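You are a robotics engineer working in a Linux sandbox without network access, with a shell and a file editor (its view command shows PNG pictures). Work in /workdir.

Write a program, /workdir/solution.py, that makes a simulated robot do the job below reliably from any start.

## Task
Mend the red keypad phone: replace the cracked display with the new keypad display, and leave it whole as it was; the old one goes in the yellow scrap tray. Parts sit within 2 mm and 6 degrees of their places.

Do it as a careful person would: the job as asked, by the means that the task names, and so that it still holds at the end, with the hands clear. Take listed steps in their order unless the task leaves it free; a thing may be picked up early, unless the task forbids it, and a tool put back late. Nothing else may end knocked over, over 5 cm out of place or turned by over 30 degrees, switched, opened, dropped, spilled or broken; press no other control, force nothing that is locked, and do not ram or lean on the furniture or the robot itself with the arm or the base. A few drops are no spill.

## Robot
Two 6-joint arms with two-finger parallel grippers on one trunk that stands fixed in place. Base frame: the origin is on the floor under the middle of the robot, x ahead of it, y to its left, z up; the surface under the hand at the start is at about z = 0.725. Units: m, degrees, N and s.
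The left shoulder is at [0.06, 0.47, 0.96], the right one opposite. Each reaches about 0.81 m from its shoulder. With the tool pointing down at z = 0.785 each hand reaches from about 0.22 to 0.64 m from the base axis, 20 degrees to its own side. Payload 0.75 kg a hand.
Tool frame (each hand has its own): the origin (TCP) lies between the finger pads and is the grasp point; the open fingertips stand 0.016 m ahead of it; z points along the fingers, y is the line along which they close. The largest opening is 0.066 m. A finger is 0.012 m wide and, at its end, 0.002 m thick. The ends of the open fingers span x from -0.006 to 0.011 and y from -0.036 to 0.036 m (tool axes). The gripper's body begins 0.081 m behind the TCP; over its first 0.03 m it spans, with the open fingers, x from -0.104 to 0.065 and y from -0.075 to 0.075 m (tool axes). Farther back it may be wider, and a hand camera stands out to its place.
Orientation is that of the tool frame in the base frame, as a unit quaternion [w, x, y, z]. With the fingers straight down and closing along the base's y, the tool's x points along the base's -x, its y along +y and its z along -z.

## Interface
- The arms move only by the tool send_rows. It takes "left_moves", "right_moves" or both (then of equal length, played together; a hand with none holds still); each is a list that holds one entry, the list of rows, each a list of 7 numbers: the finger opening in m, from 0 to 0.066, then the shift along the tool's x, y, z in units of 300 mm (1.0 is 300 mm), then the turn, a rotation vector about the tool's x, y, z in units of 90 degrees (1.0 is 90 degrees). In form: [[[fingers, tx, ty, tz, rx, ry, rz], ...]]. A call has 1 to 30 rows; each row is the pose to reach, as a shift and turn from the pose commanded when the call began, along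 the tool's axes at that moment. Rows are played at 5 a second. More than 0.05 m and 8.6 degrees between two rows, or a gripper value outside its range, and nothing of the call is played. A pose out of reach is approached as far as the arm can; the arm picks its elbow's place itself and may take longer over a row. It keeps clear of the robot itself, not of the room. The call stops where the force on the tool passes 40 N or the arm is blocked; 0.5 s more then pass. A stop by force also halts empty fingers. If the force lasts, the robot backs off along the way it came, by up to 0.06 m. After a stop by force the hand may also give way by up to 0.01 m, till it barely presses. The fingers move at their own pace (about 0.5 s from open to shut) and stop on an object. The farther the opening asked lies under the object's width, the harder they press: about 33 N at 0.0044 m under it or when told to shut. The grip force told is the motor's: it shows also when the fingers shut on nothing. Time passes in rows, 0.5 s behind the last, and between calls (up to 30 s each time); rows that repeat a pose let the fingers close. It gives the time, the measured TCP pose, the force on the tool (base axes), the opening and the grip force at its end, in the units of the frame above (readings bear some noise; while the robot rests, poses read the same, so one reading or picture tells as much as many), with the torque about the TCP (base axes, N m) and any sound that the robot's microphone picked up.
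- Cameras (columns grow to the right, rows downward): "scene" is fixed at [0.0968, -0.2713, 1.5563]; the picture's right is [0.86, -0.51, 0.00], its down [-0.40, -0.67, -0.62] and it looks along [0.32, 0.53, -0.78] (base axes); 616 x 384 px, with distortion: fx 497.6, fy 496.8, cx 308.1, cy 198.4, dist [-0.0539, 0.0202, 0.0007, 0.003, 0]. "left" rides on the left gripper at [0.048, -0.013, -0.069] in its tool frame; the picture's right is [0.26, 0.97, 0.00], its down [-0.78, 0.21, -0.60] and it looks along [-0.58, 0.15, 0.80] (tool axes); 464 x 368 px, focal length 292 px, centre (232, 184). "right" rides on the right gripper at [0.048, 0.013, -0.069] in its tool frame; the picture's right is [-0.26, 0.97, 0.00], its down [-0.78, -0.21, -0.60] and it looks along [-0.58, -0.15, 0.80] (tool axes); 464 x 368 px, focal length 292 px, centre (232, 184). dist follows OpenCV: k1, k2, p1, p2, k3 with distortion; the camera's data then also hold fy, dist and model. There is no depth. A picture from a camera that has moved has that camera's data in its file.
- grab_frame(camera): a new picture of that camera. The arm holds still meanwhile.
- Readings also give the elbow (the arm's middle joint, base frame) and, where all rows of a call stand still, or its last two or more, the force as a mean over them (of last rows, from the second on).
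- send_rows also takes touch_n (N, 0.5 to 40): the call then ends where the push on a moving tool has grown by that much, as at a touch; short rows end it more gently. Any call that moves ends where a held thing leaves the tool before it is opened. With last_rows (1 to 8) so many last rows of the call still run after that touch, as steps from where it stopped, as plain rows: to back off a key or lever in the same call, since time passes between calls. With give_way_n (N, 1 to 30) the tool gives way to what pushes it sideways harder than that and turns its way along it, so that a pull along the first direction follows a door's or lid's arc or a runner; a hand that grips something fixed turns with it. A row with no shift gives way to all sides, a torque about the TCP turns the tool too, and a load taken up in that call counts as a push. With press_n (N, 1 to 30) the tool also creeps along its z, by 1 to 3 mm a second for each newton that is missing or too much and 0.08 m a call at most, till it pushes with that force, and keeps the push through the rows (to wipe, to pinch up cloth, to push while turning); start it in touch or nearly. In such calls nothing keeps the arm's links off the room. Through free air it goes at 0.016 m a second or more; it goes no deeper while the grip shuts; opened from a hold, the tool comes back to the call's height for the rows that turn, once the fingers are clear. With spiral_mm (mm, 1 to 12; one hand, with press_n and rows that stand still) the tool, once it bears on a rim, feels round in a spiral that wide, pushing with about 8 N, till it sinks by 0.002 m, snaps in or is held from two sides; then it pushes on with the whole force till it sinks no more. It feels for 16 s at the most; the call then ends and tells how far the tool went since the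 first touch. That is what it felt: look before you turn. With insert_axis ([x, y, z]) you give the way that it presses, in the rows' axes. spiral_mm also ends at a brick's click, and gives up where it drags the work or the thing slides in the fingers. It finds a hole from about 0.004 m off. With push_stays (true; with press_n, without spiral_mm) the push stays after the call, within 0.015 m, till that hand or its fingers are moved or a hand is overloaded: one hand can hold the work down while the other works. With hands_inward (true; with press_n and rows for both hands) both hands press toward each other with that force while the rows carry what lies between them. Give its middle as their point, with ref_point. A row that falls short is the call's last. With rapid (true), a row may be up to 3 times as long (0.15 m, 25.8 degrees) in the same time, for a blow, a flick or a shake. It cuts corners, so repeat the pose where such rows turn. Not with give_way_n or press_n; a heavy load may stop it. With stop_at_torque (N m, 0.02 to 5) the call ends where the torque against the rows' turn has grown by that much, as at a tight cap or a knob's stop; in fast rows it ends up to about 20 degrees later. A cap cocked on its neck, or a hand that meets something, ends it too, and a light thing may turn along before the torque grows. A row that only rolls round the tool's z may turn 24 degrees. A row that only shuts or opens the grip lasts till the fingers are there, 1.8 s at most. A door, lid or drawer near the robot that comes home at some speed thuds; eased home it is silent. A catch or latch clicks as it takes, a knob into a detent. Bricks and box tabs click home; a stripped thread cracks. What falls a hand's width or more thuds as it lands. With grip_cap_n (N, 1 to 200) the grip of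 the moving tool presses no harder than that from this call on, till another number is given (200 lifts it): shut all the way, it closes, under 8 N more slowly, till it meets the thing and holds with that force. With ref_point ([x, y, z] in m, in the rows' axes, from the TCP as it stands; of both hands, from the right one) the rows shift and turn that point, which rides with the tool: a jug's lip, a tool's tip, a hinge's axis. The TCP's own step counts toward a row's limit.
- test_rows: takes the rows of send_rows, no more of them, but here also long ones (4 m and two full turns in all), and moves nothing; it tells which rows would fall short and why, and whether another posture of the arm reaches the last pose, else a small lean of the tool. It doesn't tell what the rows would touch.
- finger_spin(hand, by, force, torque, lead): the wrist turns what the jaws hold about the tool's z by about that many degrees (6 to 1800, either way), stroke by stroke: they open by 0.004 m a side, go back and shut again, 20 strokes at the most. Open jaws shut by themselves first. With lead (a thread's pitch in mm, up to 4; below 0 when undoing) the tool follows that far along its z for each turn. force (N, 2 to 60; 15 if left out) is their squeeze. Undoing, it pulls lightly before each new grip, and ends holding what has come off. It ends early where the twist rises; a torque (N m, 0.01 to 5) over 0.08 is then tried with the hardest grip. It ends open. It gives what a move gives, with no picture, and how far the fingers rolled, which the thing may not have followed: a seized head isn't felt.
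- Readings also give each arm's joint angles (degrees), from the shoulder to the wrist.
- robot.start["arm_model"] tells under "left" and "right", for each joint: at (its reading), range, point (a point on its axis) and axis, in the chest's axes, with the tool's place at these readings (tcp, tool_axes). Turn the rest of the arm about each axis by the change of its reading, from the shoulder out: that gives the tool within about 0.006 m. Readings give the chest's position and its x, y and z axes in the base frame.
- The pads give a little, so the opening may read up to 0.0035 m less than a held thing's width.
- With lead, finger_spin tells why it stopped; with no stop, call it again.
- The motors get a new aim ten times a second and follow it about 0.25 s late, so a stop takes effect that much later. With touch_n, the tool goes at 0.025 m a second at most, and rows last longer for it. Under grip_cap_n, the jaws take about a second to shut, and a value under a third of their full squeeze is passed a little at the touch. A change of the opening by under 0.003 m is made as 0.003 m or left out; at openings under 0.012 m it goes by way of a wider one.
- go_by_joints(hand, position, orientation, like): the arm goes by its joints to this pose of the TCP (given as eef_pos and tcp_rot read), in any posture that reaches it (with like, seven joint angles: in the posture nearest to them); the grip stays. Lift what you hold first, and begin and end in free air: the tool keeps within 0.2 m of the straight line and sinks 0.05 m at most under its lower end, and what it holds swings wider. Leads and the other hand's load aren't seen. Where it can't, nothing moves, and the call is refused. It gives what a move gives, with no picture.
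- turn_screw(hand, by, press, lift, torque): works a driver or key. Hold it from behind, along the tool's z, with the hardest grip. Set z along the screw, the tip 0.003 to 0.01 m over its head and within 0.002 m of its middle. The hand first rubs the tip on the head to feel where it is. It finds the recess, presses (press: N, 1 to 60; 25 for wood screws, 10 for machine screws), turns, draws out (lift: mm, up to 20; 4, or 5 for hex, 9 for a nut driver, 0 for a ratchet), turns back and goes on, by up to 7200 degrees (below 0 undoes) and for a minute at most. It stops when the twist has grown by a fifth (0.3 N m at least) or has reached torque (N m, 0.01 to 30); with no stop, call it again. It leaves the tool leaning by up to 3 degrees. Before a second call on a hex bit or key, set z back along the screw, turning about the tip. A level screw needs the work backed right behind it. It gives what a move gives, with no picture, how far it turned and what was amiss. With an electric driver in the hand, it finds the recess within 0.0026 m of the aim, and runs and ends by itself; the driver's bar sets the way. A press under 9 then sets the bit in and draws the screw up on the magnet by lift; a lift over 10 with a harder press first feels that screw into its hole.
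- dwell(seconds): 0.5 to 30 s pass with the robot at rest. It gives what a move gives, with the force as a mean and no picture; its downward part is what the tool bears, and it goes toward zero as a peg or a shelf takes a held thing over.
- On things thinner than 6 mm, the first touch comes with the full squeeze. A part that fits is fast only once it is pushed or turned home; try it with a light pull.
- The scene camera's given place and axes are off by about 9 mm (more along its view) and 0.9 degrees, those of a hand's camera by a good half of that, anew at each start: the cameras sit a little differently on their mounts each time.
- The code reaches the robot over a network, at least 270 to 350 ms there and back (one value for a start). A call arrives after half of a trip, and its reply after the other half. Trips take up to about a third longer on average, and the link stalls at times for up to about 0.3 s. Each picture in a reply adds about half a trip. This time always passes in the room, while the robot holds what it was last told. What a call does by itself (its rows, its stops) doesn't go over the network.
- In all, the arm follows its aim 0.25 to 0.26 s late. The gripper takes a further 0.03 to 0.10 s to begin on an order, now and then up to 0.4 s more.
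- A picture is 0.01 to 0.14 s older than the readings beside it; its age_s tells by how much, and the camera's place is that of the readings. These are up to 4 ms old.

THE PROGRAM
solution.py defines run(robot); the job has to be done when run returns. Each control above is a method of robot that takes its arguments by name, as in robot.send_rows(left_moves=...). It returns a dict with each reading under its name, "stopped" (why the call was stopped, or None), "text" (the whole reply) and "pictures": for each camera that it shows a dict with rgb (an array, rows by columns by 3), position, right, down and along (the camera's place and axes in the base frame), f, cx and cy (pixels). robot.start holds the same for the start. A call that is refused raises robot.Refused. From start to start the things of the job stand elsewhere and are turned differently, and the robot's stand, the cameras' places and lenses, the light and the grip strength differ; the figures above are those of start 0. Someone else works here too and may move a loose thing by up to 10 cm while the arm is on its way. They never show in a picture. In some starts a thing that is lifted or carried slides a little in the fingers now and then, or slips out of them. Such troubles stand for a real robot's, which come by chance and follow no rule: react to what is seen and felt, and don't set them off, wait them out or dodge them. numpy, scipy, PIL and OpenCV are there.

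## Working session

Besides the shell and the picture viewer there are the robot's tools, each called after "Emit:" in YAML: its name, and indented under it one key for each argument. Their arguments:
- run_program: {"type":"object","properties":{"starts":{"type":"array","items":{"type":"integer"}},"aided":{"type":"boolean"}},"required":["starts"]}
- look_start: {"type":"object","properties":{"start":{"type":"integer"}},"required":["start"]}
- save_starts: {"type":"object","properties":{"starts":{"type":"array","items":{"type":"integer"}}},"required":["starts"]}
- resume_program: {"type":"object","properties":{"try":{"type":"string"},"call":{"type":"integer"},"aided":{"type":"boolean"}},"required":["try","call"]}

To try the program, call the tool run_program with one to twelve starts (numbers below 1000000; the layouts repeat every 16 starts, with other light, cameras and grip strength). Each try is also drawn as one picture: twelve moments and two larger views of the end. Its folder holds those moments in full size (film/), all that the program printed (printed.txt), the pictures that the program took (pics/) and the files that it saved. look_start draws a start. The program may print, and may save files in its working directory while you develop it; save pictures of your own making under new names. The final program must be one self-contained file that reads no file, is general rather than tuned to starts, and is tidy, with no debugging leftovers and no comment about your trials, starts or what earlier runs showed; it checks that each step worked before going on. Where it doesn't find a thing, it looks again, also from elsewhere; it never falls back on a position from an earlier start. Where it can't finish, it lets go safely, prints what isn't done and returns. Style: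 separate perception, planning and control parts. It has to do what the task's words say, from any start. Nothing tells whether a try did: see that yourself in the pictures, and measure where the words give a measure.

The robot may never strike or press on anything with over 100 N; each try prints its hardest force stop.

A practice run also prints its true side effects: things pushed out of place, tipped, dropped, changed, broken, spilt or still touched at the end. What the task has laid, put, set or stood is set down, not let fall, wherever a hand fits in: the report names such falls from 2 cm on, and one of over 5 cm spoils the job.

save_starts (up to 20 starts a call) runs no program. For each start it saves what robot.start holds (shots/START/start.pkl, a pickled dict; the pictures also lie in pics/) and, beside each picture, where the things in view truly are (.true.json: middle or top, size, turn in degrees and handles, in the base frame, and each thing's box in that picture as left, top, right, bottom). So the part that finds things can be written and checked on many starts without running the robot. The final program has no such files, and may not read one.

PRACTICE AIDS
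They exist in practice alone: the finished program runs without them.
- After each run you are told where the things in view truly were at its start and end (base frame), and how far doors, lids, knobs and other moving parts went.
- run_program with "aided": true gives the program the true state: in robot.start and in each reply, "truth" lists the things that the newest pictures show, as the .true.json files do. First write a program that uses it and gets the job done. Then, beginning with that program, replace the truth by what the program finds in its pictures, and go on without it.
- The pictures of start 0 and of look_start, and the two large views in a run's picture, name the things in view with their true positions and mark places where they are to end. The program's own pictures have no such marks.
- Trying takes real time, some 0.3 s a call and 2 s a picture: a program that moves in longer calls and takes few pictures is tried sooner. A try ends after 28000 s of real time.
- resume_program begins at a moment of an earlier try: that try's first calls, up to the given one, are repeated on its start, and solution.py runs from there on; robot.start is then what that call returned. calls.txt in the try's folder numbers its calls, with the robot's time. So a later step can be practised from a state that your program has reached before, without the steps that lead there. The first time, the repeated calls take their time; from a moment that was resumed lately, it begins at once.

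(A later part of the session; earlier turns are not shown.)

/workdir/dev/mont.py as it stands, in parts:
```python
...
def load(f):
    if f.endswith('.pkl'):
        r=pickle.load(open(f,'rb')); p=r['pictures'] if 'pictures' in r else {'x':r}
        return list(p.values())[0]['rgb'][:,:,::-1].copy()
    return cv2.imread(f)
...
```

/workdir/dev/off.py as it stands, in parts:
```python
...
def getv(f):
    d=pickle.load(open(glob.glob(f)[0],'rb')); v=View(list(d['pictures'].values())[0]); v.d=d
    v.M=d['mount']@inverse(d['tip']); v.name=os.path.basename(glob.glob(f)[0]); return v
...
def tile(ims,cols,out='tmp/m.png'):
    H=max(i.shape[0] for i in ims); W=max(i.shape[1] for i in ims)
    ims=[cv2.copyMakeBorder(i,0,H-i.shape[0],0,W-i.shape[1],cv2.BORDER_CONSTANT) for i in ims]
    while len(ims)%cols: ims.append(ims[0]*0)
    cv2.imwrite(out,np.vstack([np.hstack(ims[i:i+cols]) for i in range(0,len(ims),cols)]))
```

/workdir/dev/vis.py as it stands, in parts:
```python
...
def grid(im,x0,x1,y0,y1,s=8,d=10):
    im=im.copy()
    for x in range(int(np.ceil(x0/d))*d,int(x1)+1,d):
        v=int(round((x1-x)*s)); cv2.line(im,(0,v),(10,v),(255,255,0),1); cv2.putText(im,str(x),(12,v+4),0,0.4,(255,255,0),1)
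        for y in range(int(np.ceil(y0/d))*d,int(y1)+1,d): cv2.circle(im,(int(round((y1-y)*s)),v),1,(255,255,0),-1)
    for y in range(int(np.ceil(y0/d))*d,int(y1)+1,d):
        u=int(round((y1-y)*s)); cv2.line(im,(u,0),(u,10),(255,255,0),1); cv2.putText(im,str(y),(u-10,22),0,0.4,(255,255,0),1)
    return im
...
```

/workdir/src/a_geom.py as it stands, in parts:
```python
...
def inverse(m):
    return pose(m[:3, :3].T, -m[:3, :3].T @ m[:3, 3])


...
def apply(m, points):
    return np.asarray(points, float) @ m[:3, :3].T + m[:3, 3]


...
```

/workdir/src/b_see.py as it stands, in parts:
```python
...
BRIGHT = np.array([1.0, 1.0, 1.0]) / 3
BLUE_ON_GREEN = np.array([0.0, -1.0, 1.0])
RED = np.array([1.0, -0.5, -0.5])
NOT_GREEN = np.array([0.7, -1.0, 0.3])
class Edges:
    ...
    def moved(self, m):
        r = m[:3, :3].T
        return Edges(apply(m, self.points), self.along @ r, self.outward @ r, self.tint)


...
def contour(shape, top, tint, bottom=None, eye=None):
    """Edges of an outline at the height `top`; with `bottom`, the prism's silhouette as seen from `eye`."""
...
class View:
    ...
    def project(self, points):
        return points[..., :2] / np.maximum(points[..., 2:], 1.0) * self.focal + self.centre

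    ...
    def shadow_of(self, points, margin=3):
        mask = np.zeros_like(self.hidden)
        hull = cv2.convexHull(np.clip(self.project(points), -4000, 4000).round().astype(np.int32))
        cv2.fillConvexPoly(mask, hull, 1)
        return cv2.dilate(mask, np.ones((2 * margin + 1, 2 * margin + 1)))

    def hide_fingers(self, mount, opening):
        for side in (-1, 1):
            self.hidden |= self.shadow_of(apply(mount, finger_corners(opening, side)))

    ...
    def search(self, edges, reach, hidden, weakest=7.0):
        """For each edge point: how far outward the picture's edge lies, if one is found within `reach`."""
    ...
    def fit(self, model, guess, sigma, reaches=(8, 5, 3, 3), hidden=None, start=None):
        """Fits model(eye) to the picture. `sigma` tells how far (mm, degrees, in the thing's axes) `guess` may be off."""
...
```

View /workdir/tmp/m.png

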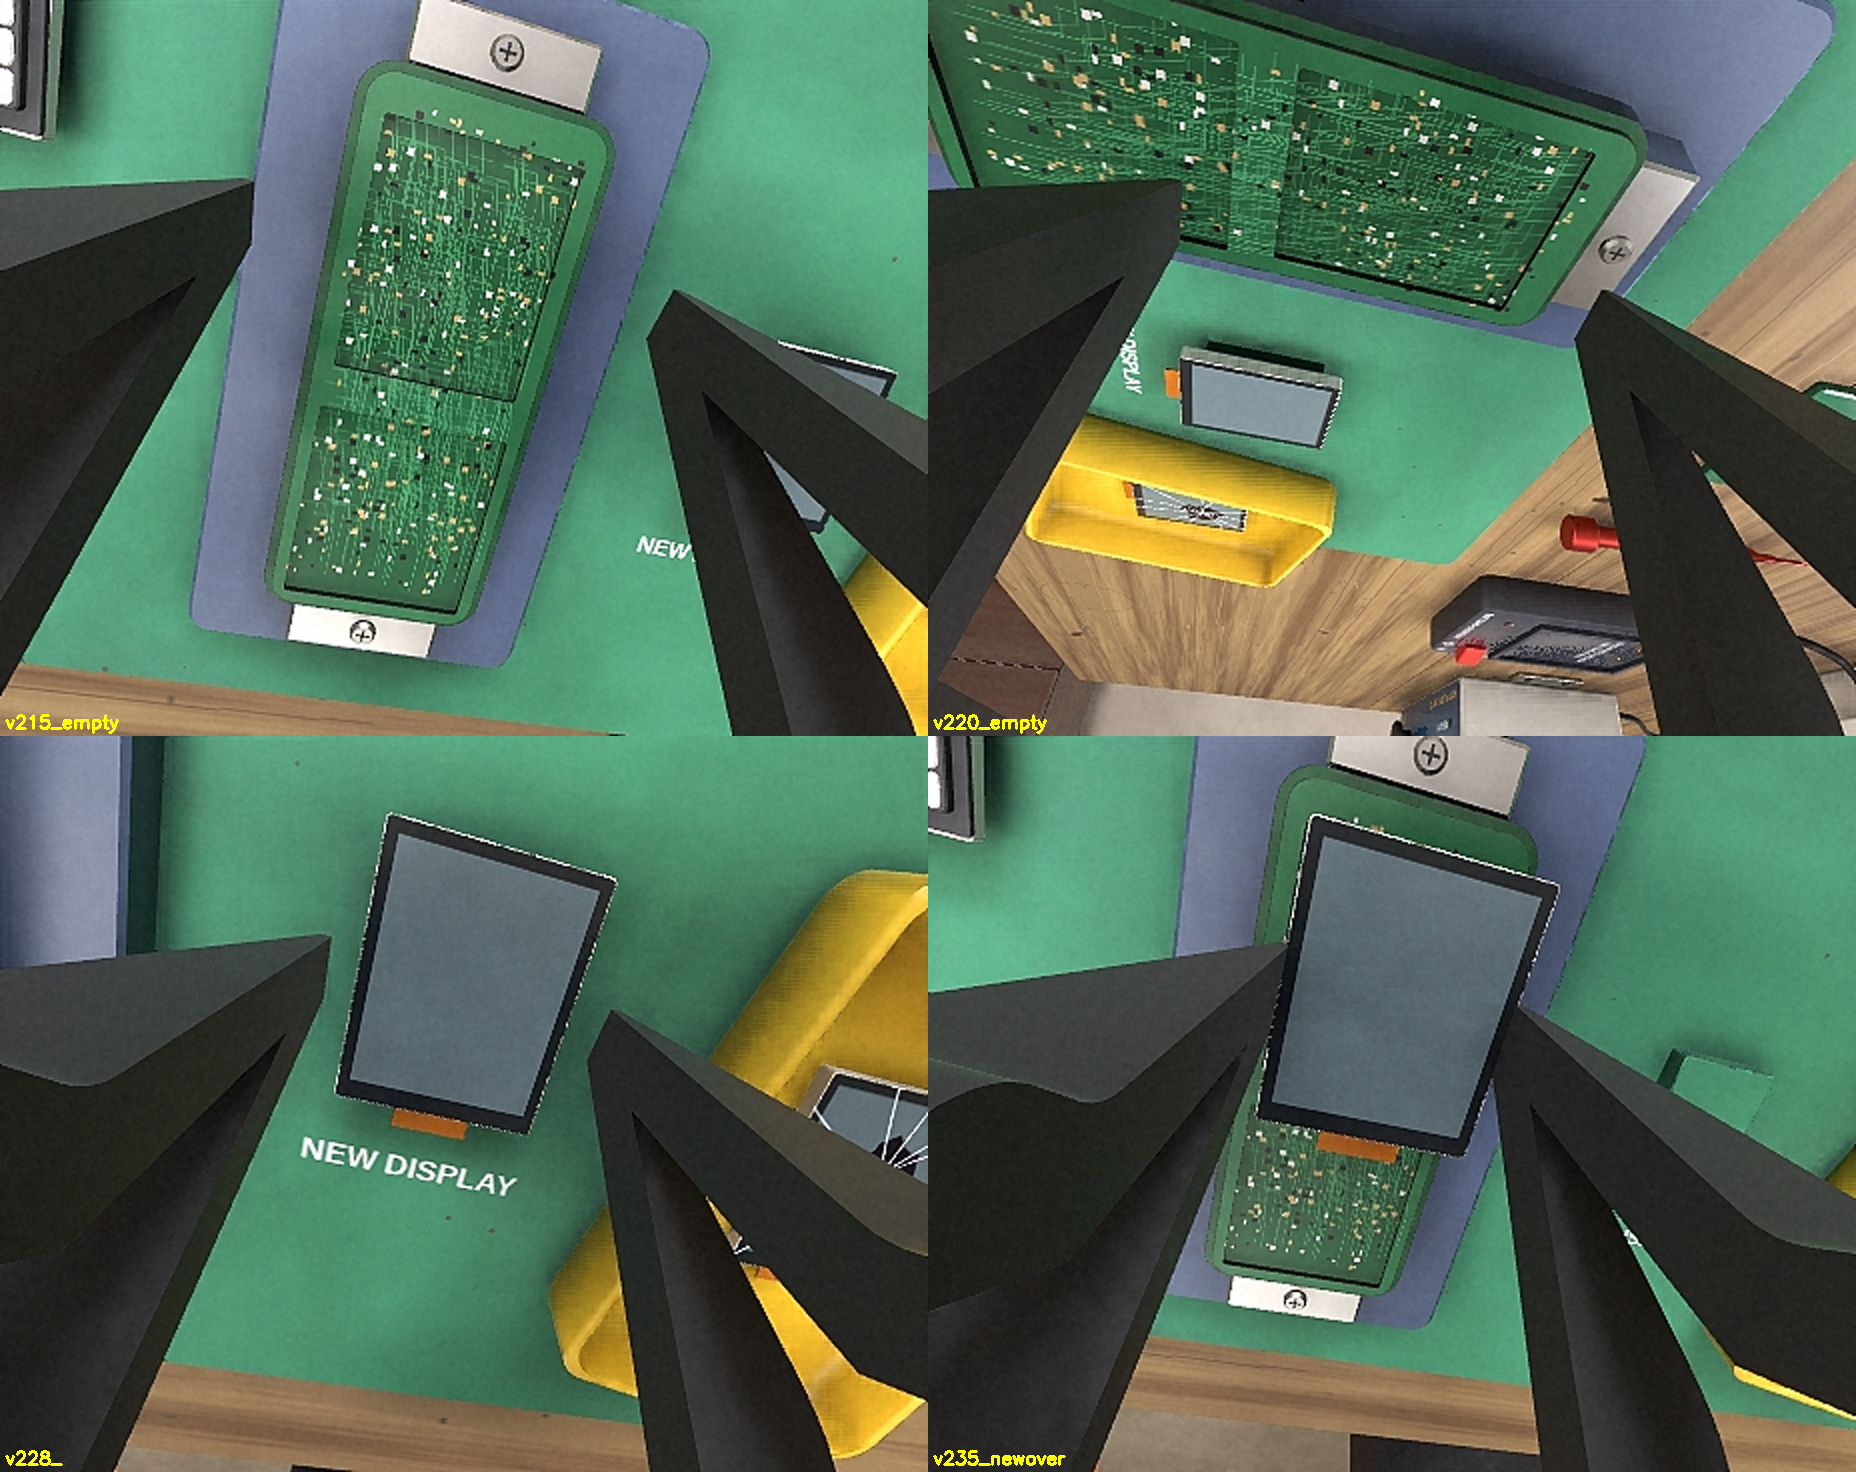

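View /workdir/tmp/m2.png

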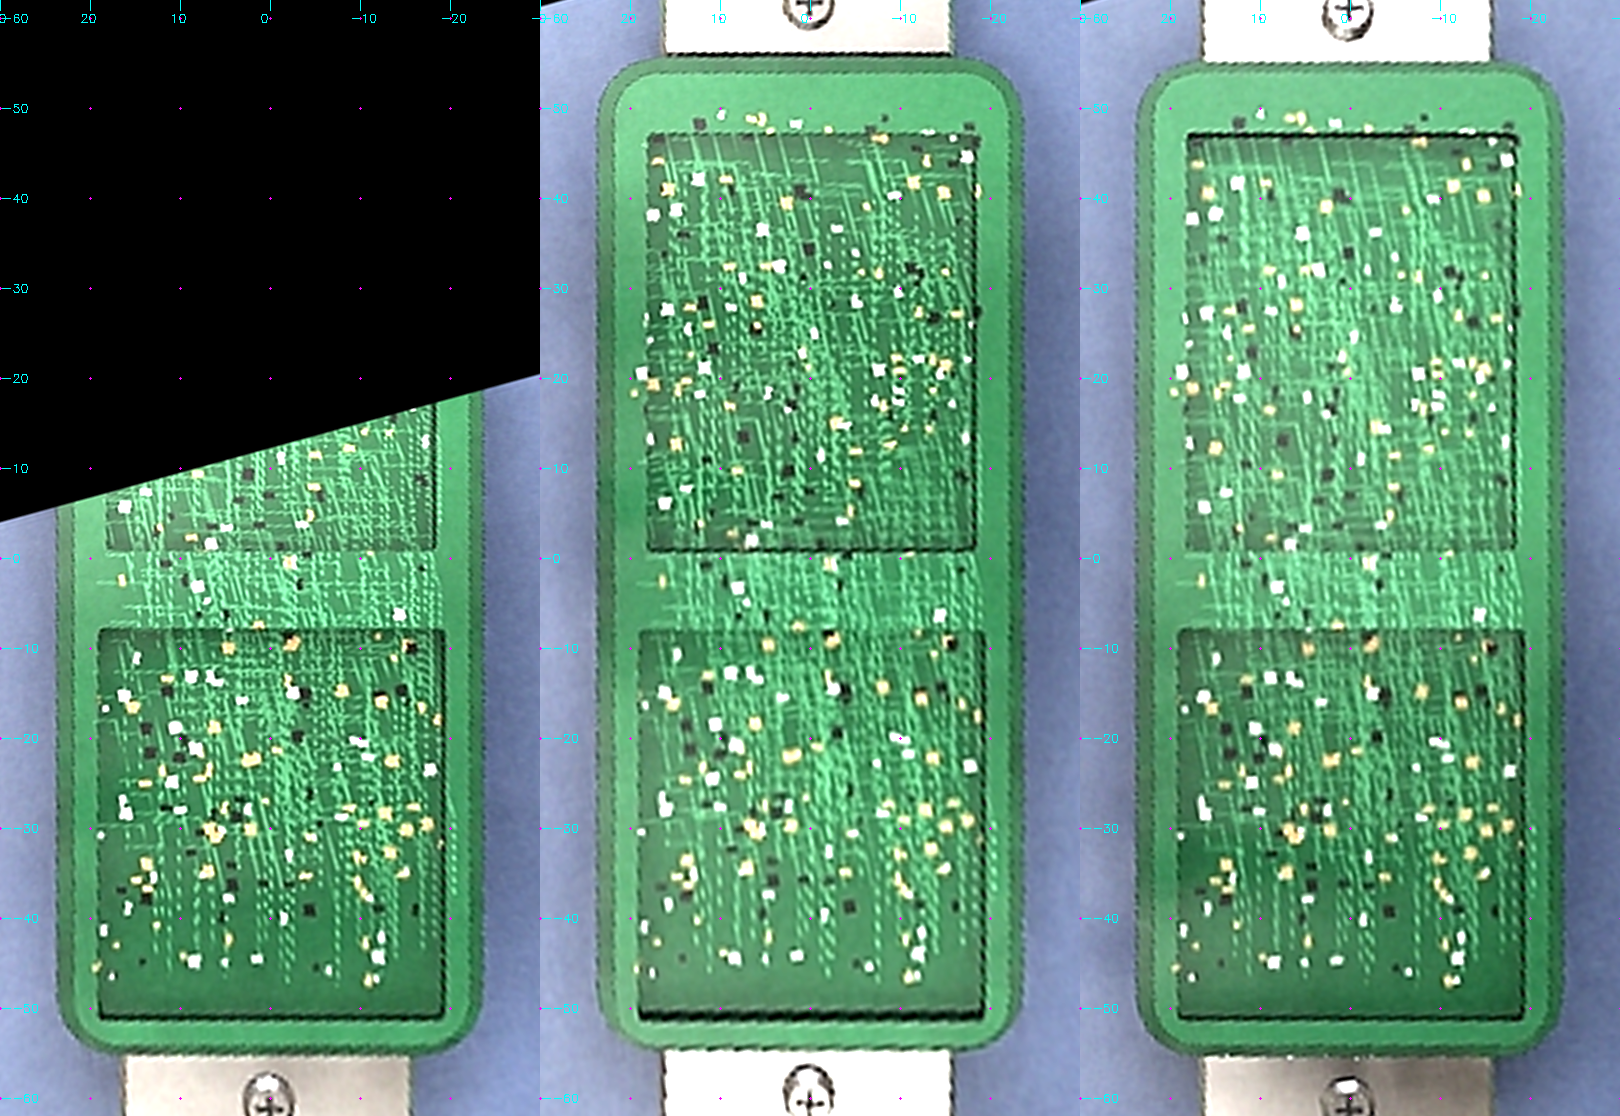

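```bash
cd /workdir
cat > dev/geo.py <<'E'
exec(open('/workdir/dev/off.py').read())
def refit(v):
    v.hide_fingers(v.d['mount'],v.d['opening'])
    box=np.array([(x,y,z) for x,y,zs in [(56,24,(20,36)),(-56,24,(20,36)),(56,-24,(20,36)),(-56,-24,(20,36)),(70,16,(12,26)),(-70,16,(12,26)),(70,-16,(12,26)),(-70,-16,(12,26))] for z in zs])
    m=v.fit(vice_edges,v.M,(1,1,1,.3,.3,.3),(4,3,3),hidden=v.shadow_of(apply(v.M,box))); v.M=m.pose; v.m=m
    return v
def views(pat): 
    vs=[refit(getv(f)) for p in pat for f in sorted(glob.glob(p))]
    return [v for v in vs if v.m.seen>70 and v.m.spread[:3].max()<.45]
def solve(vs,model,G,name=''):
    keys=list(G); x=np.array([G[k] for k in keys],float)
    for reach in (5,3,3,2):
        data=[]
        for v in vs:
            eye=inverse(v.M)[:3,3]; e=model(dict(zip(keys,x)),eye)
            t,n,seen,found=v.search(e.moved(v.M),reach,v.hidden); data.append((v,eye,t,n,found,seen))
        n0=[len(d[2]) for d in data]
        def res(x):
            out=[]
            for v,eye,t,n,found,_ in data:
                p=model(dict(zip(keys,x)),eye).points
                out.append((((v.project(apply(v.M,p))-t)*n).sum(1))[found])
            return np.concatenate(out)
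        for _ in range(5):
            r=res(x); J=np.array([(res(x+1e-4*e)-r)/1e-4 for e in np.eye(len(x))]).T; w=1/(1+(r/.3)**2)
            H=J.T@(J*w[:,None])+1e-2*np.eye(len(x)); x=x-np.linalg.solve(H,J.T@(w*r))
    print(name,{k:round(a,2) for k,a in zip(keys,x)},'sd',np.sqrt(np.diag(np.linalg.inv(H)))*.3,'med',round(np.median(np.abs(r)),2),'found %.2f'%(len(r)/sum(d[5].sum() for d in data)))
def box(g,n=14,sides=(0,1,2,3),inset=2.):
    t=(np.arange(n)+.5)/n; P=[];N=[]; y0=g.get('y',0)
    xs=g['x0']+inset+t*(g['x1']-g['x0']-2*inset); ys=y0+(2*t-1)*(g['w']-inset)
    for k in sides:
        P.append([np.c_[xs,t*0+y0+g['w']],np.c_[t*0+g['x0'],ys],np.c_[xs,t*0+y0-g['w']],np.c_[t*0+g['x1'],ys]][k]); N.append(np.tile([(0,1),(-1,0),(0,-1),(1,0)][k],(n,1)))
    return np.vstack(P),np.vstack(N).astype(float)
E
cat > tmp/g1.py <<'E'
exec(open('/workdir/dev/geo.py').read())
op=views(['runs/012_start3/v03[0-7]*','runs/013_start3/v0*']); print(len(op))
nk=views(['runs/016_start3/*nokeys.pkl']); nb=views(['runs/016_start3/*nobezel.pkl']); em=views(['runs/017_start3/*empty.pkl']); bd=views(['runs/014_start3/*board.pkl']); print(len(nk),len(nb),len(em),len(bd))
cl=views(['runs/011_start3/v00[2-8]*','runs/011_start3/v012*','runs/010_start3/v00[234]*'])
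flat=lambda tint,**k:(lambda g,eye:contour(box(g,**k),g['z'],tint))
sil=lambda tint,**k:(lambda g,eye:contour(box(g,**k),g['z'],tint,g['zb'],eye))
solve(nb,flat(BRIGHT),dict(x0=4,x1=45,w=16,y=0,z=31.3),'screen')
solve(nb,sil(NOT_GREEN,sides=(0,2,3)),dict(x0=1,x1=47,w=18,y=0,z=31.3,zb=28),'display sil')
solve(nb,flat(-BRIGHT),dict(x0=1.4,x1=46.6,w=17.6,y=0,z=31.3),'display border')
solve(nb,flat(RED,sides=(0,1,2),inset=1,n=8),dict(x0=-4,x1=0,w=7,y=0,z=28.5),'tab')
solve(nk+op,flat(NOT_GREEN,sides=(0,2,3)),dict(x0=-2,x1=50,w=21,y=0,z=32),'bezel top ng')
solve(nk+op,flat(BRIGHT),dict(x0=-2,x1=50,w=21,y=0,z=32),'bezel top br')
solve(nk+op,flat(-BRIGHT),dict(x0=4,x1=45,w=16,y=0,z=32),'bezel window')
solve(nk+op,flat(-RED),dict(x0=4,x1=45,w=16,y=0,z=32),'bezel window r')
solve(nk,flat(NOT_GREEN,sides=(0,1,2),inset=1,n=8),dict(x0=-7,x1=-3,w=10,y=0,z=29.5),'bezel tab')
solve(bd,flat(BRIGHT,sides=(0,1,2)),dict(x0=-51,x1=-8,w=19,y=0,z=31),'board')
solve(op,flat(BRIGHT,sides=(3,)),dict(x0=-8,x1=-2.7,w=15,y=0,z=31),'tongue')
solve(op,flat(BRIGHT,sides=(0,1,2)),dict(x0=-47,x1=-20,w=16.5,y=0,z=36),'keys')
solve(op,flat(RED,inset=1.5,n=6),dict(x0=-19,x1=-8.5,w=5.2,y=-11,z=36),'red key')
solve(op,flat(np.array([-.5,1,-.5]),inset=1.5,n=6),dict(x0=-19,x1=-8.5,w=5.2,y=11,z=36),'green key')
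solve(op,flat(NOT_GREEN,sides=(0,1,2)),dict(x0=-51,x1=-5,w=19,y=0,z=33),'keypad')
solve(em+nb+nk,sil(-BLUE_ON_GREEN,sides=(0,2),inset=8),dict(x0=-56,x1=56,w=24,y=0,z=26.5,zb=26),'body')
solve(em,flat(-BRIGHT),dict(x0=.7,x1=47.3,w=18.3,y=0,z=28),'pocket')
solve(em+nb,flat(-BRIGHT),dict(x0=-51.3,x1=-7.7,w=19.3,y=0,z=28),'key pocket')
solve(cl,flat(-RED,inset=3),dict(x0=3.5,x1=45.5,w=16.5,y=0,z=35),'cover window')
solve(cl,flat(-RED,inset=3,sides=(0,1,2)),dict(x0=-48,x1=-20,w=17.3,y=0,z=35),'cover keywin')
solve(cl,flat(-RED,inset=8,sides=(3,)),dict(x0=-48,x1=-7.5,w=15,y=0,z=35),'cover keywin top')
solve(cl,sil(RED,inset=8),dict(x0=-56,x1=56,w=24,y=0,z=35,zb=27),'cover')
E
python3 tmp/g1.py
```

```text
13
5 5 5 4
screen {'x0': np.float64(4.61), 'x1': np.float64(44.5), 'w': np.float64(15.8), 'y': np.float64(-0.01), 'z': np.float64(32.13)} sd [0.01 0.03 0.02 0.01 0.08] med 0.09 found 1.00
display sil {'x0': np.float64(1.08), 'x1': np.float64(46.97), 'w': np.float64(18.09), 'y': np.float64(-0.0), 'z': np.float64(31.88), 'zb': np.float64(28.0)} sd [3.   0.04 0.03 0.02 0.15 3.  ] med 0.13 found 0.99
display border {'x0': np.float64(1.33), 'x1': np.float64(46.42), 'w': np.float64(17.57), 'y': np.float64(0.01), 'z': np.float64(32.11)} sd [0.02 0.03 0.02 0.02 0.1 ] med 0.19 found 0.98
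tab {'x0': np.float64(-4.02), 'x1': np.float64(-0.01), 'w': np.float64(6.99), 'y': np.float64(0.01), 'z': np.float64(29.35)} sd [0.03 3.   0.02 0.02 0.16] med 0.09 found 1.00
bezel top ng {'x0': np.float64(0.56), 'x1': np.float64(49.85), 'w': np.float64(20.78), 'y': np.float64(-0.05), 'z': np.float64(32.59)} sd [3.   0.02 0.01 0.01 0.05] med 0.14 found 0.98
bezel top br {'x0': np.float64(-1.68), 'x1': np.float64(49.76), 'w': np.float64(20.76), 'y': np.float64(-0.07), 'z': np.float64(32.69)} sd [0.01 0.02 0.01 0.01 0.03] med 0.14 found 0.99
bezel window {'x0': np.float64(3.99), 'x1': np.float64(44.98), 'w': np.float64(16.04), 'y': np.float64(-0.13), 'z': np.float64(32.63)} sd [0.01 0.01 0.01 0.01 0.03] med 0.14 found 0.99
bezel window r {'x0': np.float64(4.37), 'x1': np.float64(44.7), 'w': np.float64(15.86), 'y': np.float64(-0.07), 'z': np.float64(32.31)} sd [0.01 0.02 0.01 0.01 0.04] med 0.16 found 0.96
bezel tab {'x0': np.float64(-6.88), 'x1': np.float64(-2.92), 'w': np.float64(10.1), 'y': np.float64(-0.04), 'z': np.float64(29.79)} sd [0.04 3.   0.02 0.02 0.19] med 0.13 found 1.00
board {'x0': np.float64(-51.39), 'x1': np.float64(-8.26), 'w': np.float64(19.11), 'y': np.float64(0.06), 'z': np.float64(30.99)} sd [0.05 3.   0.02 0.02 0.1 ] med 0.12 found 1.00
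tongue {'x0': np.float64(-8.0), 'x1': np.float64(-2.66), 'w': np.float64(15.06), 'y': np.float64(-0.08), 'z': np.float64(31.77)} sd [3.   0.01 3.   3.   0.06] med 0.19 found 1.00
keys {'x0': np.float64(-46.26), 'x1': np.float64(-23.99), 'w': np.float64(15.67), 'y': np.float64(-0.05), 'z': np.float64(36.23)} sd [0.02 3.   0.01 0.01 0.05] med 0.19 found 1.00
red key {'x0': np.float64(-19.73), 'x1': np.float64(-9.14), 'w': np.float64(5.06), 'y': np.float64(-10.75), 'z': np.float64(35.99)} sd [0.02 0.01 0.01 0.02 0.05] med 0.12 found 1.00
green key {'x0': np.float64(-19.78), 'x1': np.float64(-9.13), 'w': np.float64(5.04), 'y': np.float64(10.65), 'z': np.float64(35.95)} sd [0.02 0.01 0.01 0.01 0.05] med 0.15 found 1.00
keypad {'x0': np.float64(-50.94), 'x1': np.float64(-3.97), 'w': np.float64(19.18), 'y': np.float64(-0.18), 'z': np.float64(32.03)} sd [0.04 3.   0.02 0.01 0.08] med 0.15 found 0.95
body {'x0': np.float64(-55.44), 'x1': np.float64(56.41), 'w': np.float64(23.87), 'y': np.float64(-0.05), 'z': np.float64(27.06), 'zb': np.float64(26.0)} sd [3.   3.   0.08 0.04 0.39 3.  ] med 0.06 found 1.00
pocket {'x0': np.float64(0.68), 'x1': np.float64(47.27), 'w': np.float64(18.34), 'y': np.float64(-0.12), 'z': np.float64(28.43)} sd [0.02 0.03 0.02 0.02 0.1 ] med 0.19 found 0.93
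key pocket {'x0': np.float64(-51.34), 'x1': np.float64(-7.72), 'w': np.float64(19.39), 'y': np.float64(-0.16), 'z': np.float64(28.31)} sd [0.04 0.02 0.02 0.01 0.07] med 0.12 found 0.99
cover window {'x0': np.float64(3.74), 'x1': np.float64(45.12), 'w': np.float64(16.35), 'y': np.float64(-0.03), 'z': np.float64(34.94)} sd [0.01 0.03 0.02 0.02 0.09] med 0.21 found 0.91
cover keywin {'x0': np.float64(-47.24), 'x1': np.float64(-20.23), 'w': np.float64(16.86), 'y': np.float64(-0.04), 'z': np.float64(35.39)} sd [0.04 3.   0.02 0.02 0.08] med 0.11 found 0.93
cover keywin top {'x0': np.float64(-48.0), 'x1': np.float64(-7.54), 'w': np.float64(15.04), 'y': np.float64(-0.4), 'z': np.float64(35.56)} sd [3.   0.02 3.   3.   0.14] med 0.18 found 1.00
cover {'x0': np.float64(-55.86), 'x1': np.float64(55.69), 'w': np.float64(23.96), 'y': np.float64(-0.05), 'z': np.float64(35.22), 'zb': np.float64(25.75)} sd [0.05 0.04 0.02 0.02 0.09 0.16] med 0.15 found 0.99
```

```bash
cd /workdir
cat dev/e4.py dev/e5.py dev/e6.py; head -50 runs/007_start3/log.txt runs/007_start3/printed.txt 2>/dev/null | cut -c1-160
```

```text
def run(robot):
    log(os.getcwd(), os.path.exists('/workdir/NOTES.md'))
    c = np.array(truth(robot.start,'phone vice')['centre'])*1000
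    A = Arm(robot,'left')
    t = hand_pose(c[0],c[1],900)
    like = A.kin.joints_for(t, np.array([45,20,80,-20,50,-130.]))
    A.jump(t, like); log(A.reply['time_s'], extra(A.reply), like, A.joints-like)
    rng=np.random.default_rng(0)
    t = hand_pose(c[0],c[1],820)
    out=[]
    for k in range(14):
        if k: t = t@to_pose(rng.normal(size=6)*[3,3,3,.5,.5,.5]) if k<8 else shift(z=-3)@t
        g = A.kin.joints_for(t, A.joints)
        for i in range(3 if k<8 else 1):
            b=A.joints.copy(); s=A.sag.copy(); sl=A.slack.copy()
            A.step(g); out.append((b,g,s,sl,A.joints.copy()))
            log(k,A.reply['time_s'],'want',g-b,'miss',A.joints-g, (A.tip-t)[:3,3], extra(A.reply))
    log(A.sag,A.slack)
    for i in range(5):
        A.play([A.command]*5); log('hold',(A.tip-t)[:3,3])
    pickle.dump(out,open('out.pkl','wb'))
def run(robot):
    c = np.array(truth(robot.start,'phone vice')['centre'])*1000
    A = Arm(robot,'left')
    t = hand_pose(c[0],c[1],840)
    q = A.kin.joints_for(t, np.array([45,20,80,-20,50,-130.]))
    A.jump(t, q)
    out=[]
    def go(tag,d,n=1):
        A.play([A.kin.forward(q+d)]*n); out.append((tag,d*np.ones(6),A.joints-q,np.array(A.reply['left_joint angles'])[A.kin.moving]-q,A.force,A.reply['left_moment']))
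    s=np.array([1,1,-1,1,1,1.])
    for i in range(6):
        go('A',1.2*s); go('A',-1.2*s)
    for i in range(4):
        go('C',1.2*s,6); go('C',-1.2*s,6)
    for v in np.arange(-1.2,1.21,0.06): go('B',v*s)
    for j in range(6):
        go('D',-1.2*s,2); go('D',-0.7*s,2); go('D',-0.7*s+np.eye(6)[j]*s*1.5,2)
    pickle.dump(out,open('out.pkl','wb'))
    for o in out: log(o[0],o[1],o[2],o[2]-o[1])
def run(robot):
    c = np.array(truth(robot.start,'phone vice')['centre'])*1000
    A = Arm(robot,'left')
    t = hand_pose(c[0],c[1],840)
    q = A.kin.joints_for(t, np.array([45,20,80,-20,50,-130.]))
    A.jump(t, q)
    sag=np.array([0.05,0.95,0.45,0.1,0.1,0.1])
    out=[]
    for j in range(6):
        q=A.joints.copy()
        for v in list(np.arange(0,1.6,0.07))+[1.54]*4+list(np.arange(1.0,-0.3,-0.1)):
            d=np.eye(6)[j]*v
            A.play([A.kin.forward(q-sag+d)]); out.append((j,v,A.joints-q,np.array(A.reply['left_joint angles'])[A.kin.moving]-q,A.tip[:3,3]-A.kin.forward(q)[:3,3]))
    pickle.dump(out,open('out.pkl','wb'))
==> runs/007_start3/log.txt <==
A [ 1.2  1.2 -1.2  1.2  1.2  1.2] [0.91 1.27 0.18 0.89 0.46 1.09] [-0.29  0.07  1.38 -0.31 -0.74 -0.11]
A [-1.2 -1.2  1.2 -1.2 -1.2 -1.2] [-0.76  0.39  1.43 -1.32 -1.05 -0.55] [ 0.44  1.59  0.23 -0.12  0.15  0.65]
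A [ 1.2  1.2 -1.2  1.2  1.2  1.2] [0.9  1.23 0.04 1.07 0.77 0.89] [-0.3   0.03  1.24 -0.13 -0.43 -0.31]
A [-1.2 -1.2  1.2 -1.2 -1.2 -1.2] [-0.76  0.38  1.01 -0.8  -0.53 -0.83] [ 0.44  1.58 -0.19  0.4   0.67  0.37]
A [ 1.2  1.2 -1.2  1.2  1.2  1.2] [ 1.01  1.35 -0.27  1.48  1.06  0.64] [-0.19  0.15  0.93  0.28 -0.14 -0.56]
A [-1.2 -1.2  1.2 -1.2 -1.2 -1.2] [-0.97  0.38  1.   -0.65 -0.79 -0.99] [ 0.23  1.58 -0.2   0.55  0.41  0.21]
A [ 1.2  1.2 -1.2  1.2  1.2  1.2] [ 1.2   1.47 -0.33  0.91  1.31  1.32] [ 0.    0.27  0.87 -0.29  0.11  0.12]
A [-1.2 -1.2  1.2 -1.2 -1.2 -1.2] [-0.74  0.47  1.14 -1.01 -0.88 -0.58] [ 0.46  1.67 -0.06  0.19  0.32  0.62]
A [ 1.2  1.2 -1.2  1.2  1.2  1.2] [ 1.27  1.6  -0.31  0.85  1.17  1.24] [ 0.07  0.4   0.89 -0.35 -0.03  0.04]
A [-1.2 -1.2  1.2 -1.2 -1.2 -1.2] [-0.69  0.51  1.24 -0.87 -1.03 -0.46] [0.51 1.71 0.04 0.33 0.17 0.74]
A [ 1.2  1.2 -1.2  1.2  1.2  1.2] [ 1.22  1.47 -0.35  1.3   1.31  0.94] [ 0.02  0.27  0.85  0.1   0.11 -0.26]
A [-1.2 -1.2  1.2 -1.2 -1.2 -1.2] [-0.71  0.44  1.27 -1.15 -1.14 -0.62] [0.49 1.64 0.07 0.05 0.06 0.58]
C [ 1.2  1.2 -1.2  1.2  1.2  1.2] [ 0.95  1.71 -0.75  1.67  1.57  0.47] [-0.25  0.51  0.45  0.47  0.37 -0.73]
C [-1.2 -1.2  1.2 -1.2 -1.2 -1.2] [-0.88  0.42  0.92 -0.46 -0.73 -1.29] [ 0.32  1.62 -0.28  0.74  0.47 -0.09]
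C [ 1.2  1.2 -1.2  1.2  1.2  1.2] [ 1.22  1.59 -0.47  1.17  1.54  1.11] [ 0.02  0.39  0.73 -0.03  0.34 -0.09]
C [-1.2 -1.2  1.2 -1.2 -1.2 -1.2] [-0.6   0.26  1.23 -1.02 -0.66 -0.71] [0.6  1.46 0.03 0.18 0.54 0.49]
C [ 1.2  1.2 -1.2  1.2  1.2  1.2] [ 0.76  1.24 -0.16  1.47  1.04  0.75] [-0.44  0.04  1.04  0.27 -0.16 -0.45]
C [-1.2 -1.2  1.2 -1.2 -1.2 -1.2] [-0.91  0.4   1.38 -1.12 -1.   -0.73] [0.29 1.6  0.18 0.08 0.2  0.47]
C [ 1.2  1.2 -1.2  1.2  1.2  1.2] [ 0.83  1.56 -0.15  1.5   0.8   0.87] [-0.37  0.36  1.05  0.3  -0.4  -0.33]
C [-1.2 -1.2  1.2 -1.2 -1.2 -1.2] [-0.92  0.52  1.07 -1.25 -0.76 -0.72] [ 0.28  1.72 -0.13 -0.05  0.44  0.48]
B [-1.2 -1.2  1.2 -1.2 -1.2 -1.2] [-0.93  0.51  1.08 -1.25 -0.77 -0.73] [ 0.27  1.71 -0.12 -0.05  0.43  0.47]
B [-1.14 -1.14  1.14 -1.14 -1.14 -1.14] [-0.93  0.48  1.11 -1.25 -0.77 -0.73] [ 0.21  1.62 -0.03 -0.11  0.37  0.41]
B [-1.08 -1.08  1.08 -1.08 -1.08 -1.08] [-0.93  0.47  1.11 -1.24 -0.76 -0.74] [ 0.15  1.55  0.03 -0.16  0.32  0.34]
B [-1.02 -1.02  1.02 -1.02 -1.02 -1.02] [-0.97  0.45  1.11 -1.22 -0.77 -0.91] [ 0.05  1.47  0.09 -0.2   0.25  0.11]
B [-0.96 -0.96  0.96 -0.96 -0.96 -0.96] [-0.93  0.43  1.14 -1.24 -0.75 -0.74] [ 0.03  1.39  0.18 -0.28  0.21  0.22]
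B [-0.9 -0.9  0.9 -0.9 -0.9 -0.9] [-0.93  0.42  1.13 -1.23 -0.74 -0.75] [-0.03  1.32  0.23 -0.33  0.16  0.15]
B [-0.84 -0.84  0.84 -0.84 -0.84 -0.84] [-0.92  0.43  1.11 -1.23 -0.73 -0.74] [-0.08  1.27  0.27 -0.39  0.11  0.1 ]
B [-0.78 -0.78  0.78 -0.78 -0.78 -0.78] [-0.92  0.42  1.11 -1.22 -0.71 -0.76] [-0.14  1.2   0.33 -0.44  0.07  0.02]
B [-0.72 -0.72  0.72 -0.72 -0.72 -0.72] [-0.93  0.4   1.13 -1.12 -0.89 -0.58] [-0.21  1.12  0.41 -0.4  -0.17  0.14]
B [-0.66 -0.66  0.66 -0.66 -0.66 -0.66] [-0.92  0.39  1.15 -1.12 -0.9  -0.56] [-0.26  1.05  0.49 -0.46 -0.24  0.1 ]
B [-0.6 -0.6  0.6 -0.6 -0.6 -0.6] [-0.9   0.45  1.07 -0.39 -0.82 -0.51] [-0.3   1.05  0.47  0.21 -0.22  0.09]
B [-0.54 -0.54  0.54 -0.54 -0.54 -0.54] [-0.91  0.41  1.14 -0.33 -0.95 -0.53] [-0.37  0.95  0.6   0.21 -0.41  0.01]
B [-0.48 -0.48  0.48 -0.48 -0.48 -0.48] [-0.9   0.42  1.12 -0.33 -0.95 -0.53] [-0.42  0.9   0.64  0.15 -0.47 -0.05]
B [-0.42 -0.42  0.42 -0.42 -0.42 -0.42] [-0.88  0.41  1.11 -0.33 -0.92 -0.52] [-0.46  0.83  0.69  0.09 -0.5  -0.1 ]
B [-0.36 -0.36  0.36 -0.36 -0.36 -0.36] [-0.74  0.42  1.09 -0.24 -0.35 -0.53] [-0.38  0.78  0.73  0.12  0.01 -0.17]
B [-0.3 -0.3  0.3 -0.3 -0.3 -0.3] [-0.66  0.4   1.09 -0.26 -0.29 -0.34] [-0.36  0.7   0.79  0.04  0.01 -0.04]
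B [-0.24 -0.24  0.24 -0.24 -0.24 -0.24] [-0.62  0.37  1.11 -0.2  -0.38 -0.32] [-0.38  0.61  0.87  0.04 -0.14 -0.08]
B [-0.18 -0.18  0.18 -0.18 -0.18 -0.18] [-0.53  0.42  1.   -0.18 -0.3  -0.27] [-0.35  0.6   0.82 -0.   -0.12 -0.09]
B [-0.12 -0.12  0.12 -0.12 -0.12 -0.12] [-0.55  0.38  1.03 -0.12 -0.4  -0.31] [-0.43  0.5   0.91  0.   -0.28 -0.19]
B [-0.06 -0.06  0.06 -0.06 -0.06 -0.06] [-0.4   0.41  0.97 -0.13 -0.31 -0.07] [-0.34  0.47  0.91 -0.07 -0.25 -0.01]
B [ 0.  0. -0.  0.  0.  0.] [-0.37  0.4   0.88  0.35 -0.01  0.02] [-0.37  0.4   0.88  0.35 -0.01  0.02]
B [ 0.06  0.06 -0.06  0.06  0.06  0.06] [-0.26  0.57  0.66  0.2   0.03  0.23] [-0.32  0.51  0.72  0.14 -0.03  0.17]
B [ 0.12  0.12 -0.12  0.12  0.12  0.12] [-0.25  0.57  0.63  0.22  0.04  0.11] [-0.37  0.45  0.75  0.1  -0.08 -0.01]
B [ 0.18  0.18 -0.18  0.18  0.18  0.18] [-0.21  0.59  0.59  0.23  0.08  0.13] [-0.39  0.41  0.77  0.05 -0.1  -0.05]
B [ 0.24  0.24 -0.24  0.24  0.24  0.24] [0.06 0.58 0.58 0.06 0.08 0.16] [-0.18  0.34  0.82 -0.18 -0.16 -0.08]
B [ 0.3  0.3 -0.3  0.3  0.3  0.3] [-0.01  0.72  0.34  0.8   0.28 -0.02] [-0.31  0.42  0.64  0.5  -0.02 -0.32]
B [ 0.36  0.36 -0.36  0.36  0.36  0.36] [-0.    0.73  0.32  0.82  0.28 -0.13] [-0.36  0.37  0.68  0.46 -0.08 -0.49]
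B [ 0.42  0.42 -0.42  0.42  0.42  0.42] [ 0.02  0.78  0.29  0.8   0.27 -0.1 ] [-0.4   0.36  0.71  0.38 -0.15 -0.52]
B [ 0.48  0.48 -0.48  0.48  0.48  0.48] [ 0.09  0.8   0.3   0.78  0.26 -0.  ] [-0.39  0.32  0.78  0.3  -0.22 -0.48]
B [ 0.54  0.54 -0.54  0.54  0.54  0.54] [ 0.11  0.77  0.35  0.83  0.14 -0.  ] [-0.43  0.23  0.89  0.29 -0.4  -0.54]

==> runs/007_start3/printed.txt <==
```

```bash
cd /workdir && ls runs/008_start3 runs/009_start3 | head -30; cat > tmp/j1.py <<'E'
import pickle,numpy as np,glob
import matplotlib; matplotlib.use('Agg'); import matplotlib.pyplot as plt
for f in ('runs/008_start3/out.pkl',):
    o=pickle.load(open(f,'rb'))
fig,ax=plt.subplots(2,3,figsize=(18,11))
for j in range(6):
    d=[x for x in o if x[0]==j]; a=ax.flat[j]
    a.plot([x[1] for x in d],'k'); 
    for k in range(6): a.plot([x[2][k] for x in d],'.-',lw=2 if k==j else .6,label=str(k+1))
    a.legend(); a.grid()
plt.tight_layout(); plt.savefig('tmp/m.png',dpi=80)
E
python3 tmp/j1.py
```

```text
runs/008_start3:
calls.txt
film
film.png
log.txt
out.pkl
pics
printed.txt
solution.py

runs/009_start3:
calls.txt
film
film.png
log.txt
pics
pre.state
printed.txt
solution.py
v001_cal.pkl
v002_.pkl
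v003_.pkl
v004_pre.pklTraceback (most recent call last):
  File "/workdir/tmp/j1.py", line 2, in <module>
    import matplotlib; matplotlib.use('Agg'); import matplotlib.pyplot as plt
    ^^^^^^^^^^^^^^^^^
ModuleNotFoundError: No module named 'matplotlib'
```

View /workdir/tmp/m.png

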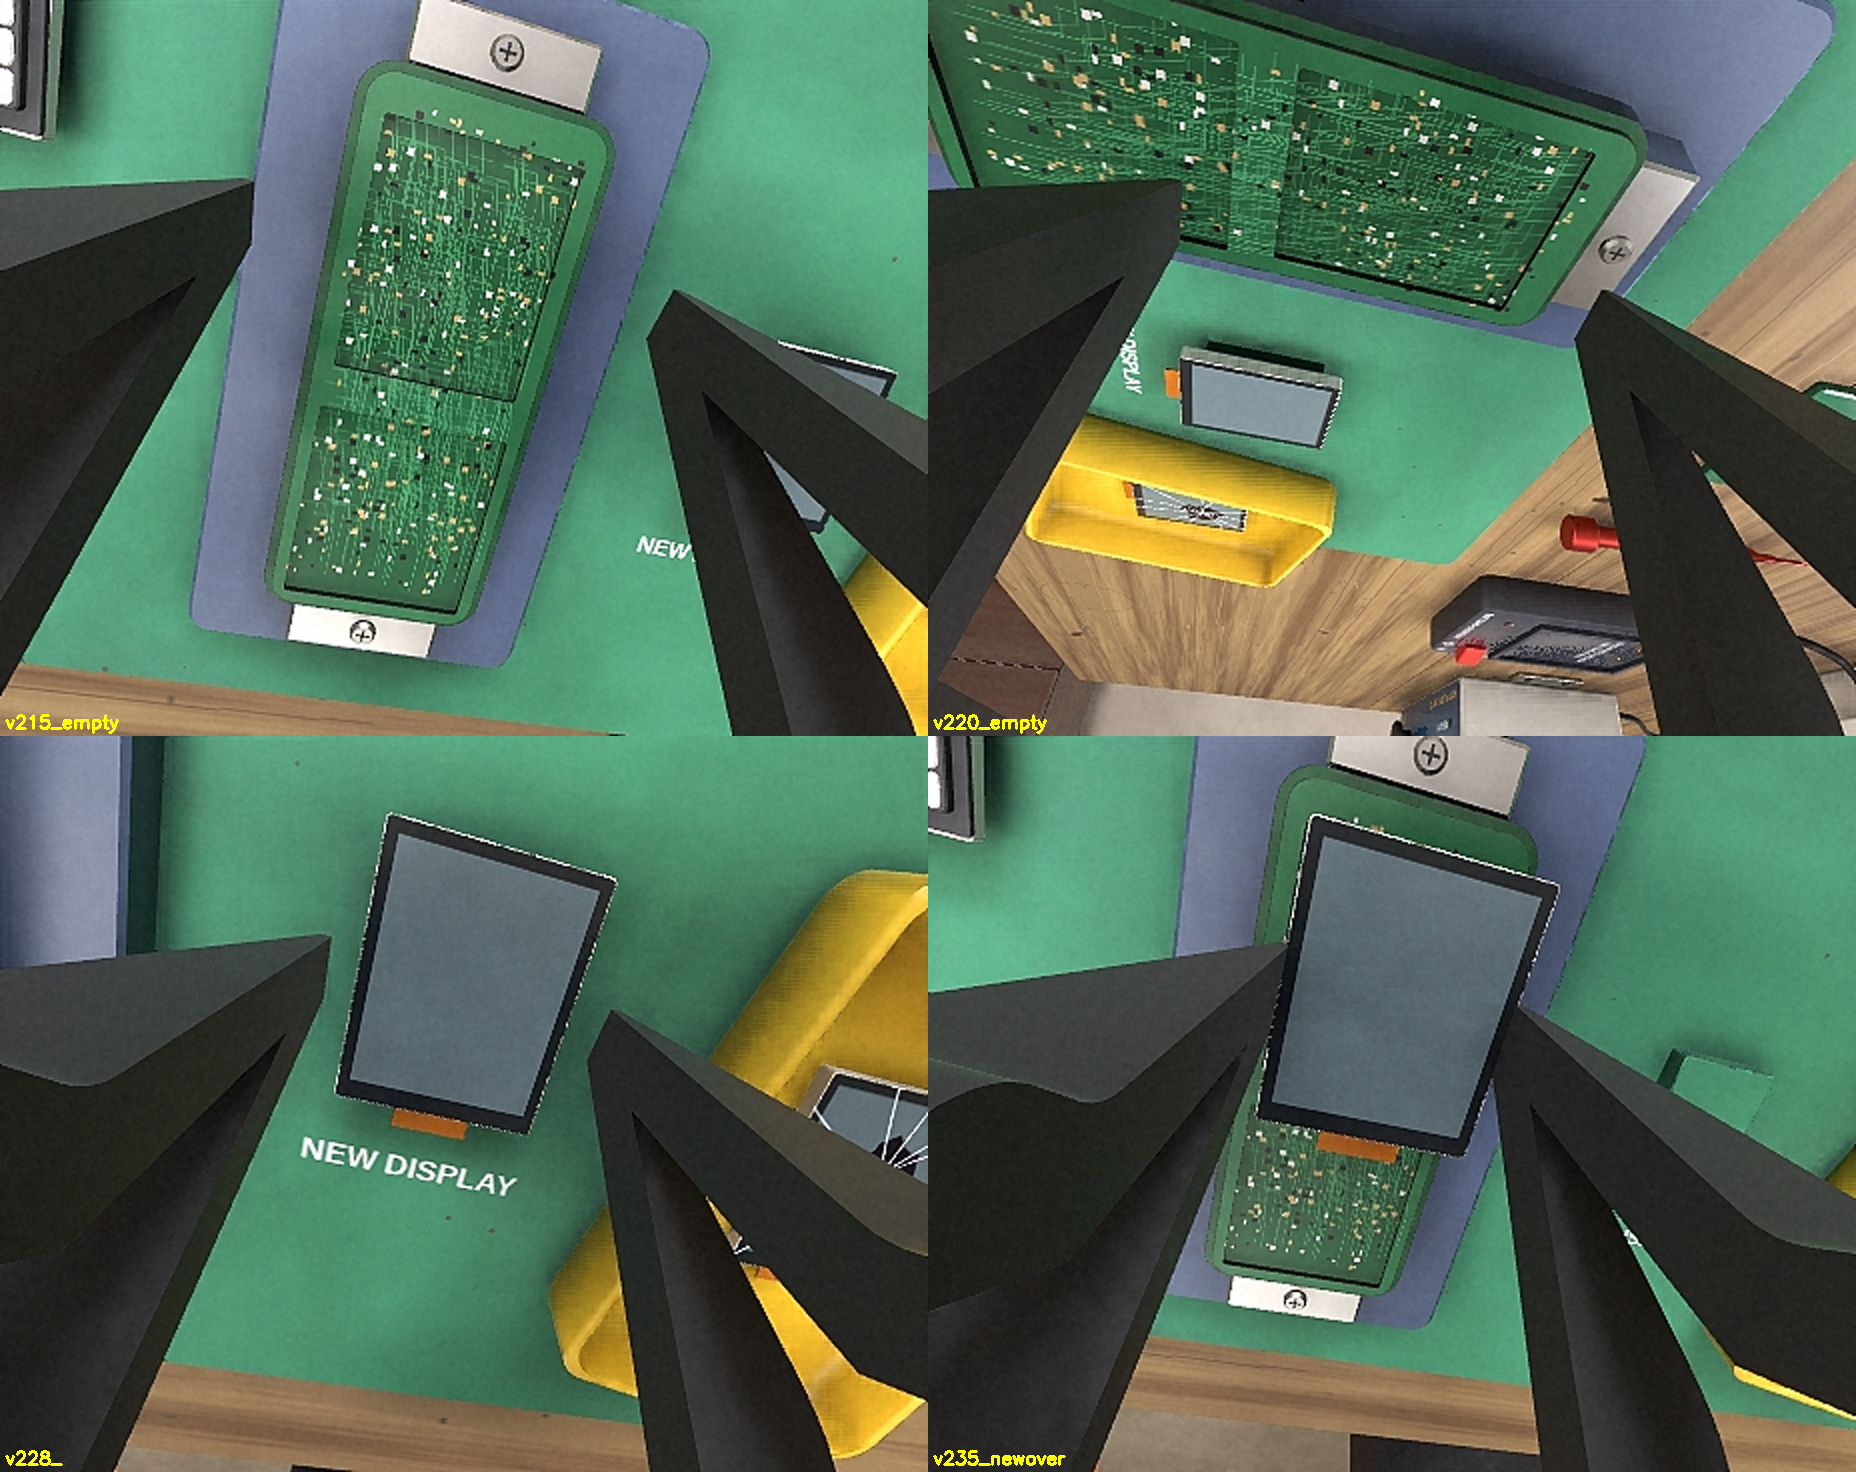

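```bash
cd /workdir && cat > dev/plot.py <<'E'
import cv2,numpy as np
COL=[(0,0,0),(0,0,255),(0,160,0),(255,0,0),(0,160,220),(200,0,200),(160,160,0),(120,120,120)]
def plot(series,lo=None,hi=None,title='',W=560,H=380,scatter=False,step=None):
    ss=[(np.arange(len(s)),np.array(s)) if not isinstance(s,tuple) else (np.array(s[0]),np.array(s[1])) for s in series]
    X=np.concatenate([s[0] for s in ss]); Y=np.concatenate([s[1] for s in ss])
    lo=Y.min() if lo is None else lo; hi=Y.max() if hi is None else hi
    im=np.full((H,W,3),255,np.uint8); f=lambda x,y:(int(40+(x-X.min())/(np.ptp(X)+1e-9)*(W-50)),int(H-20-(y-lo)/(hi-lo+1e-9)*(H-35)))
    def ticks(a,b):
        st=10**np.floor(np.log10((b-a)/2.5)); st*=2 if (b-a)/st>12 else 1; return np.arange(np.ceil(a/st)*st,b+1e-9,st)
    for y in ticks(lo,hi): cv2.line(im,f(X.min(),y),f(X.max(),y),(225,225,225)); cv2.putText(im,'%.3g'%round(y,6),(2,f(0,y)[1]+4),0,.35,(0,0,0))
    for x in ticks(X.min(),X.max()): cv2.line(im,f(x,lo),f(x,hi),(225,225,225)); cv2.putText(im,'%.3g'%round(x,6),(f(x,0)[0]-8,H-5),0,.35,(0,0,0))
    for (x,y),c in zip(ss,COL):
        p=np.array([f(a,b) for a,b in zip(x,y)])
        if not scatter: cv2.polylines(im,[p],False,c,1,cv2.LINE_AA)
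        for a in p: cv2.circle(im,tuple(a.tolist()),2,c,-1)
    cv2.putText(im,title,(45,12),0,.45,(0,0,0)); return im
def show(ims,cols,out='tmp/m.png'):
    while len(ims)%cols: ims.append(ims[0]*0+255)
    cv2.imwrite(out,np.vstack([np.hstack(ims[i:i+cols]) for i in range(0,len(ims),cols)]))
E
cat > tmp/j1.py <<'E'
import pickle
exec(open('dev/plot.py').read())
o=pickle.load(open('runs/008_start3/out.pkl','rb'))
ims=[]
for j in range(6):
    d=[x for x in o if x[0]==j]
    ims.append(plot([[x[1] for x in d]]+[[x[2][k] for x in d] for k in range(6)],-.5,2,'joint %d'%(j+1)))
show(ims,3)
E
python3 tmp/j1.py
```

```text
(no output)
```

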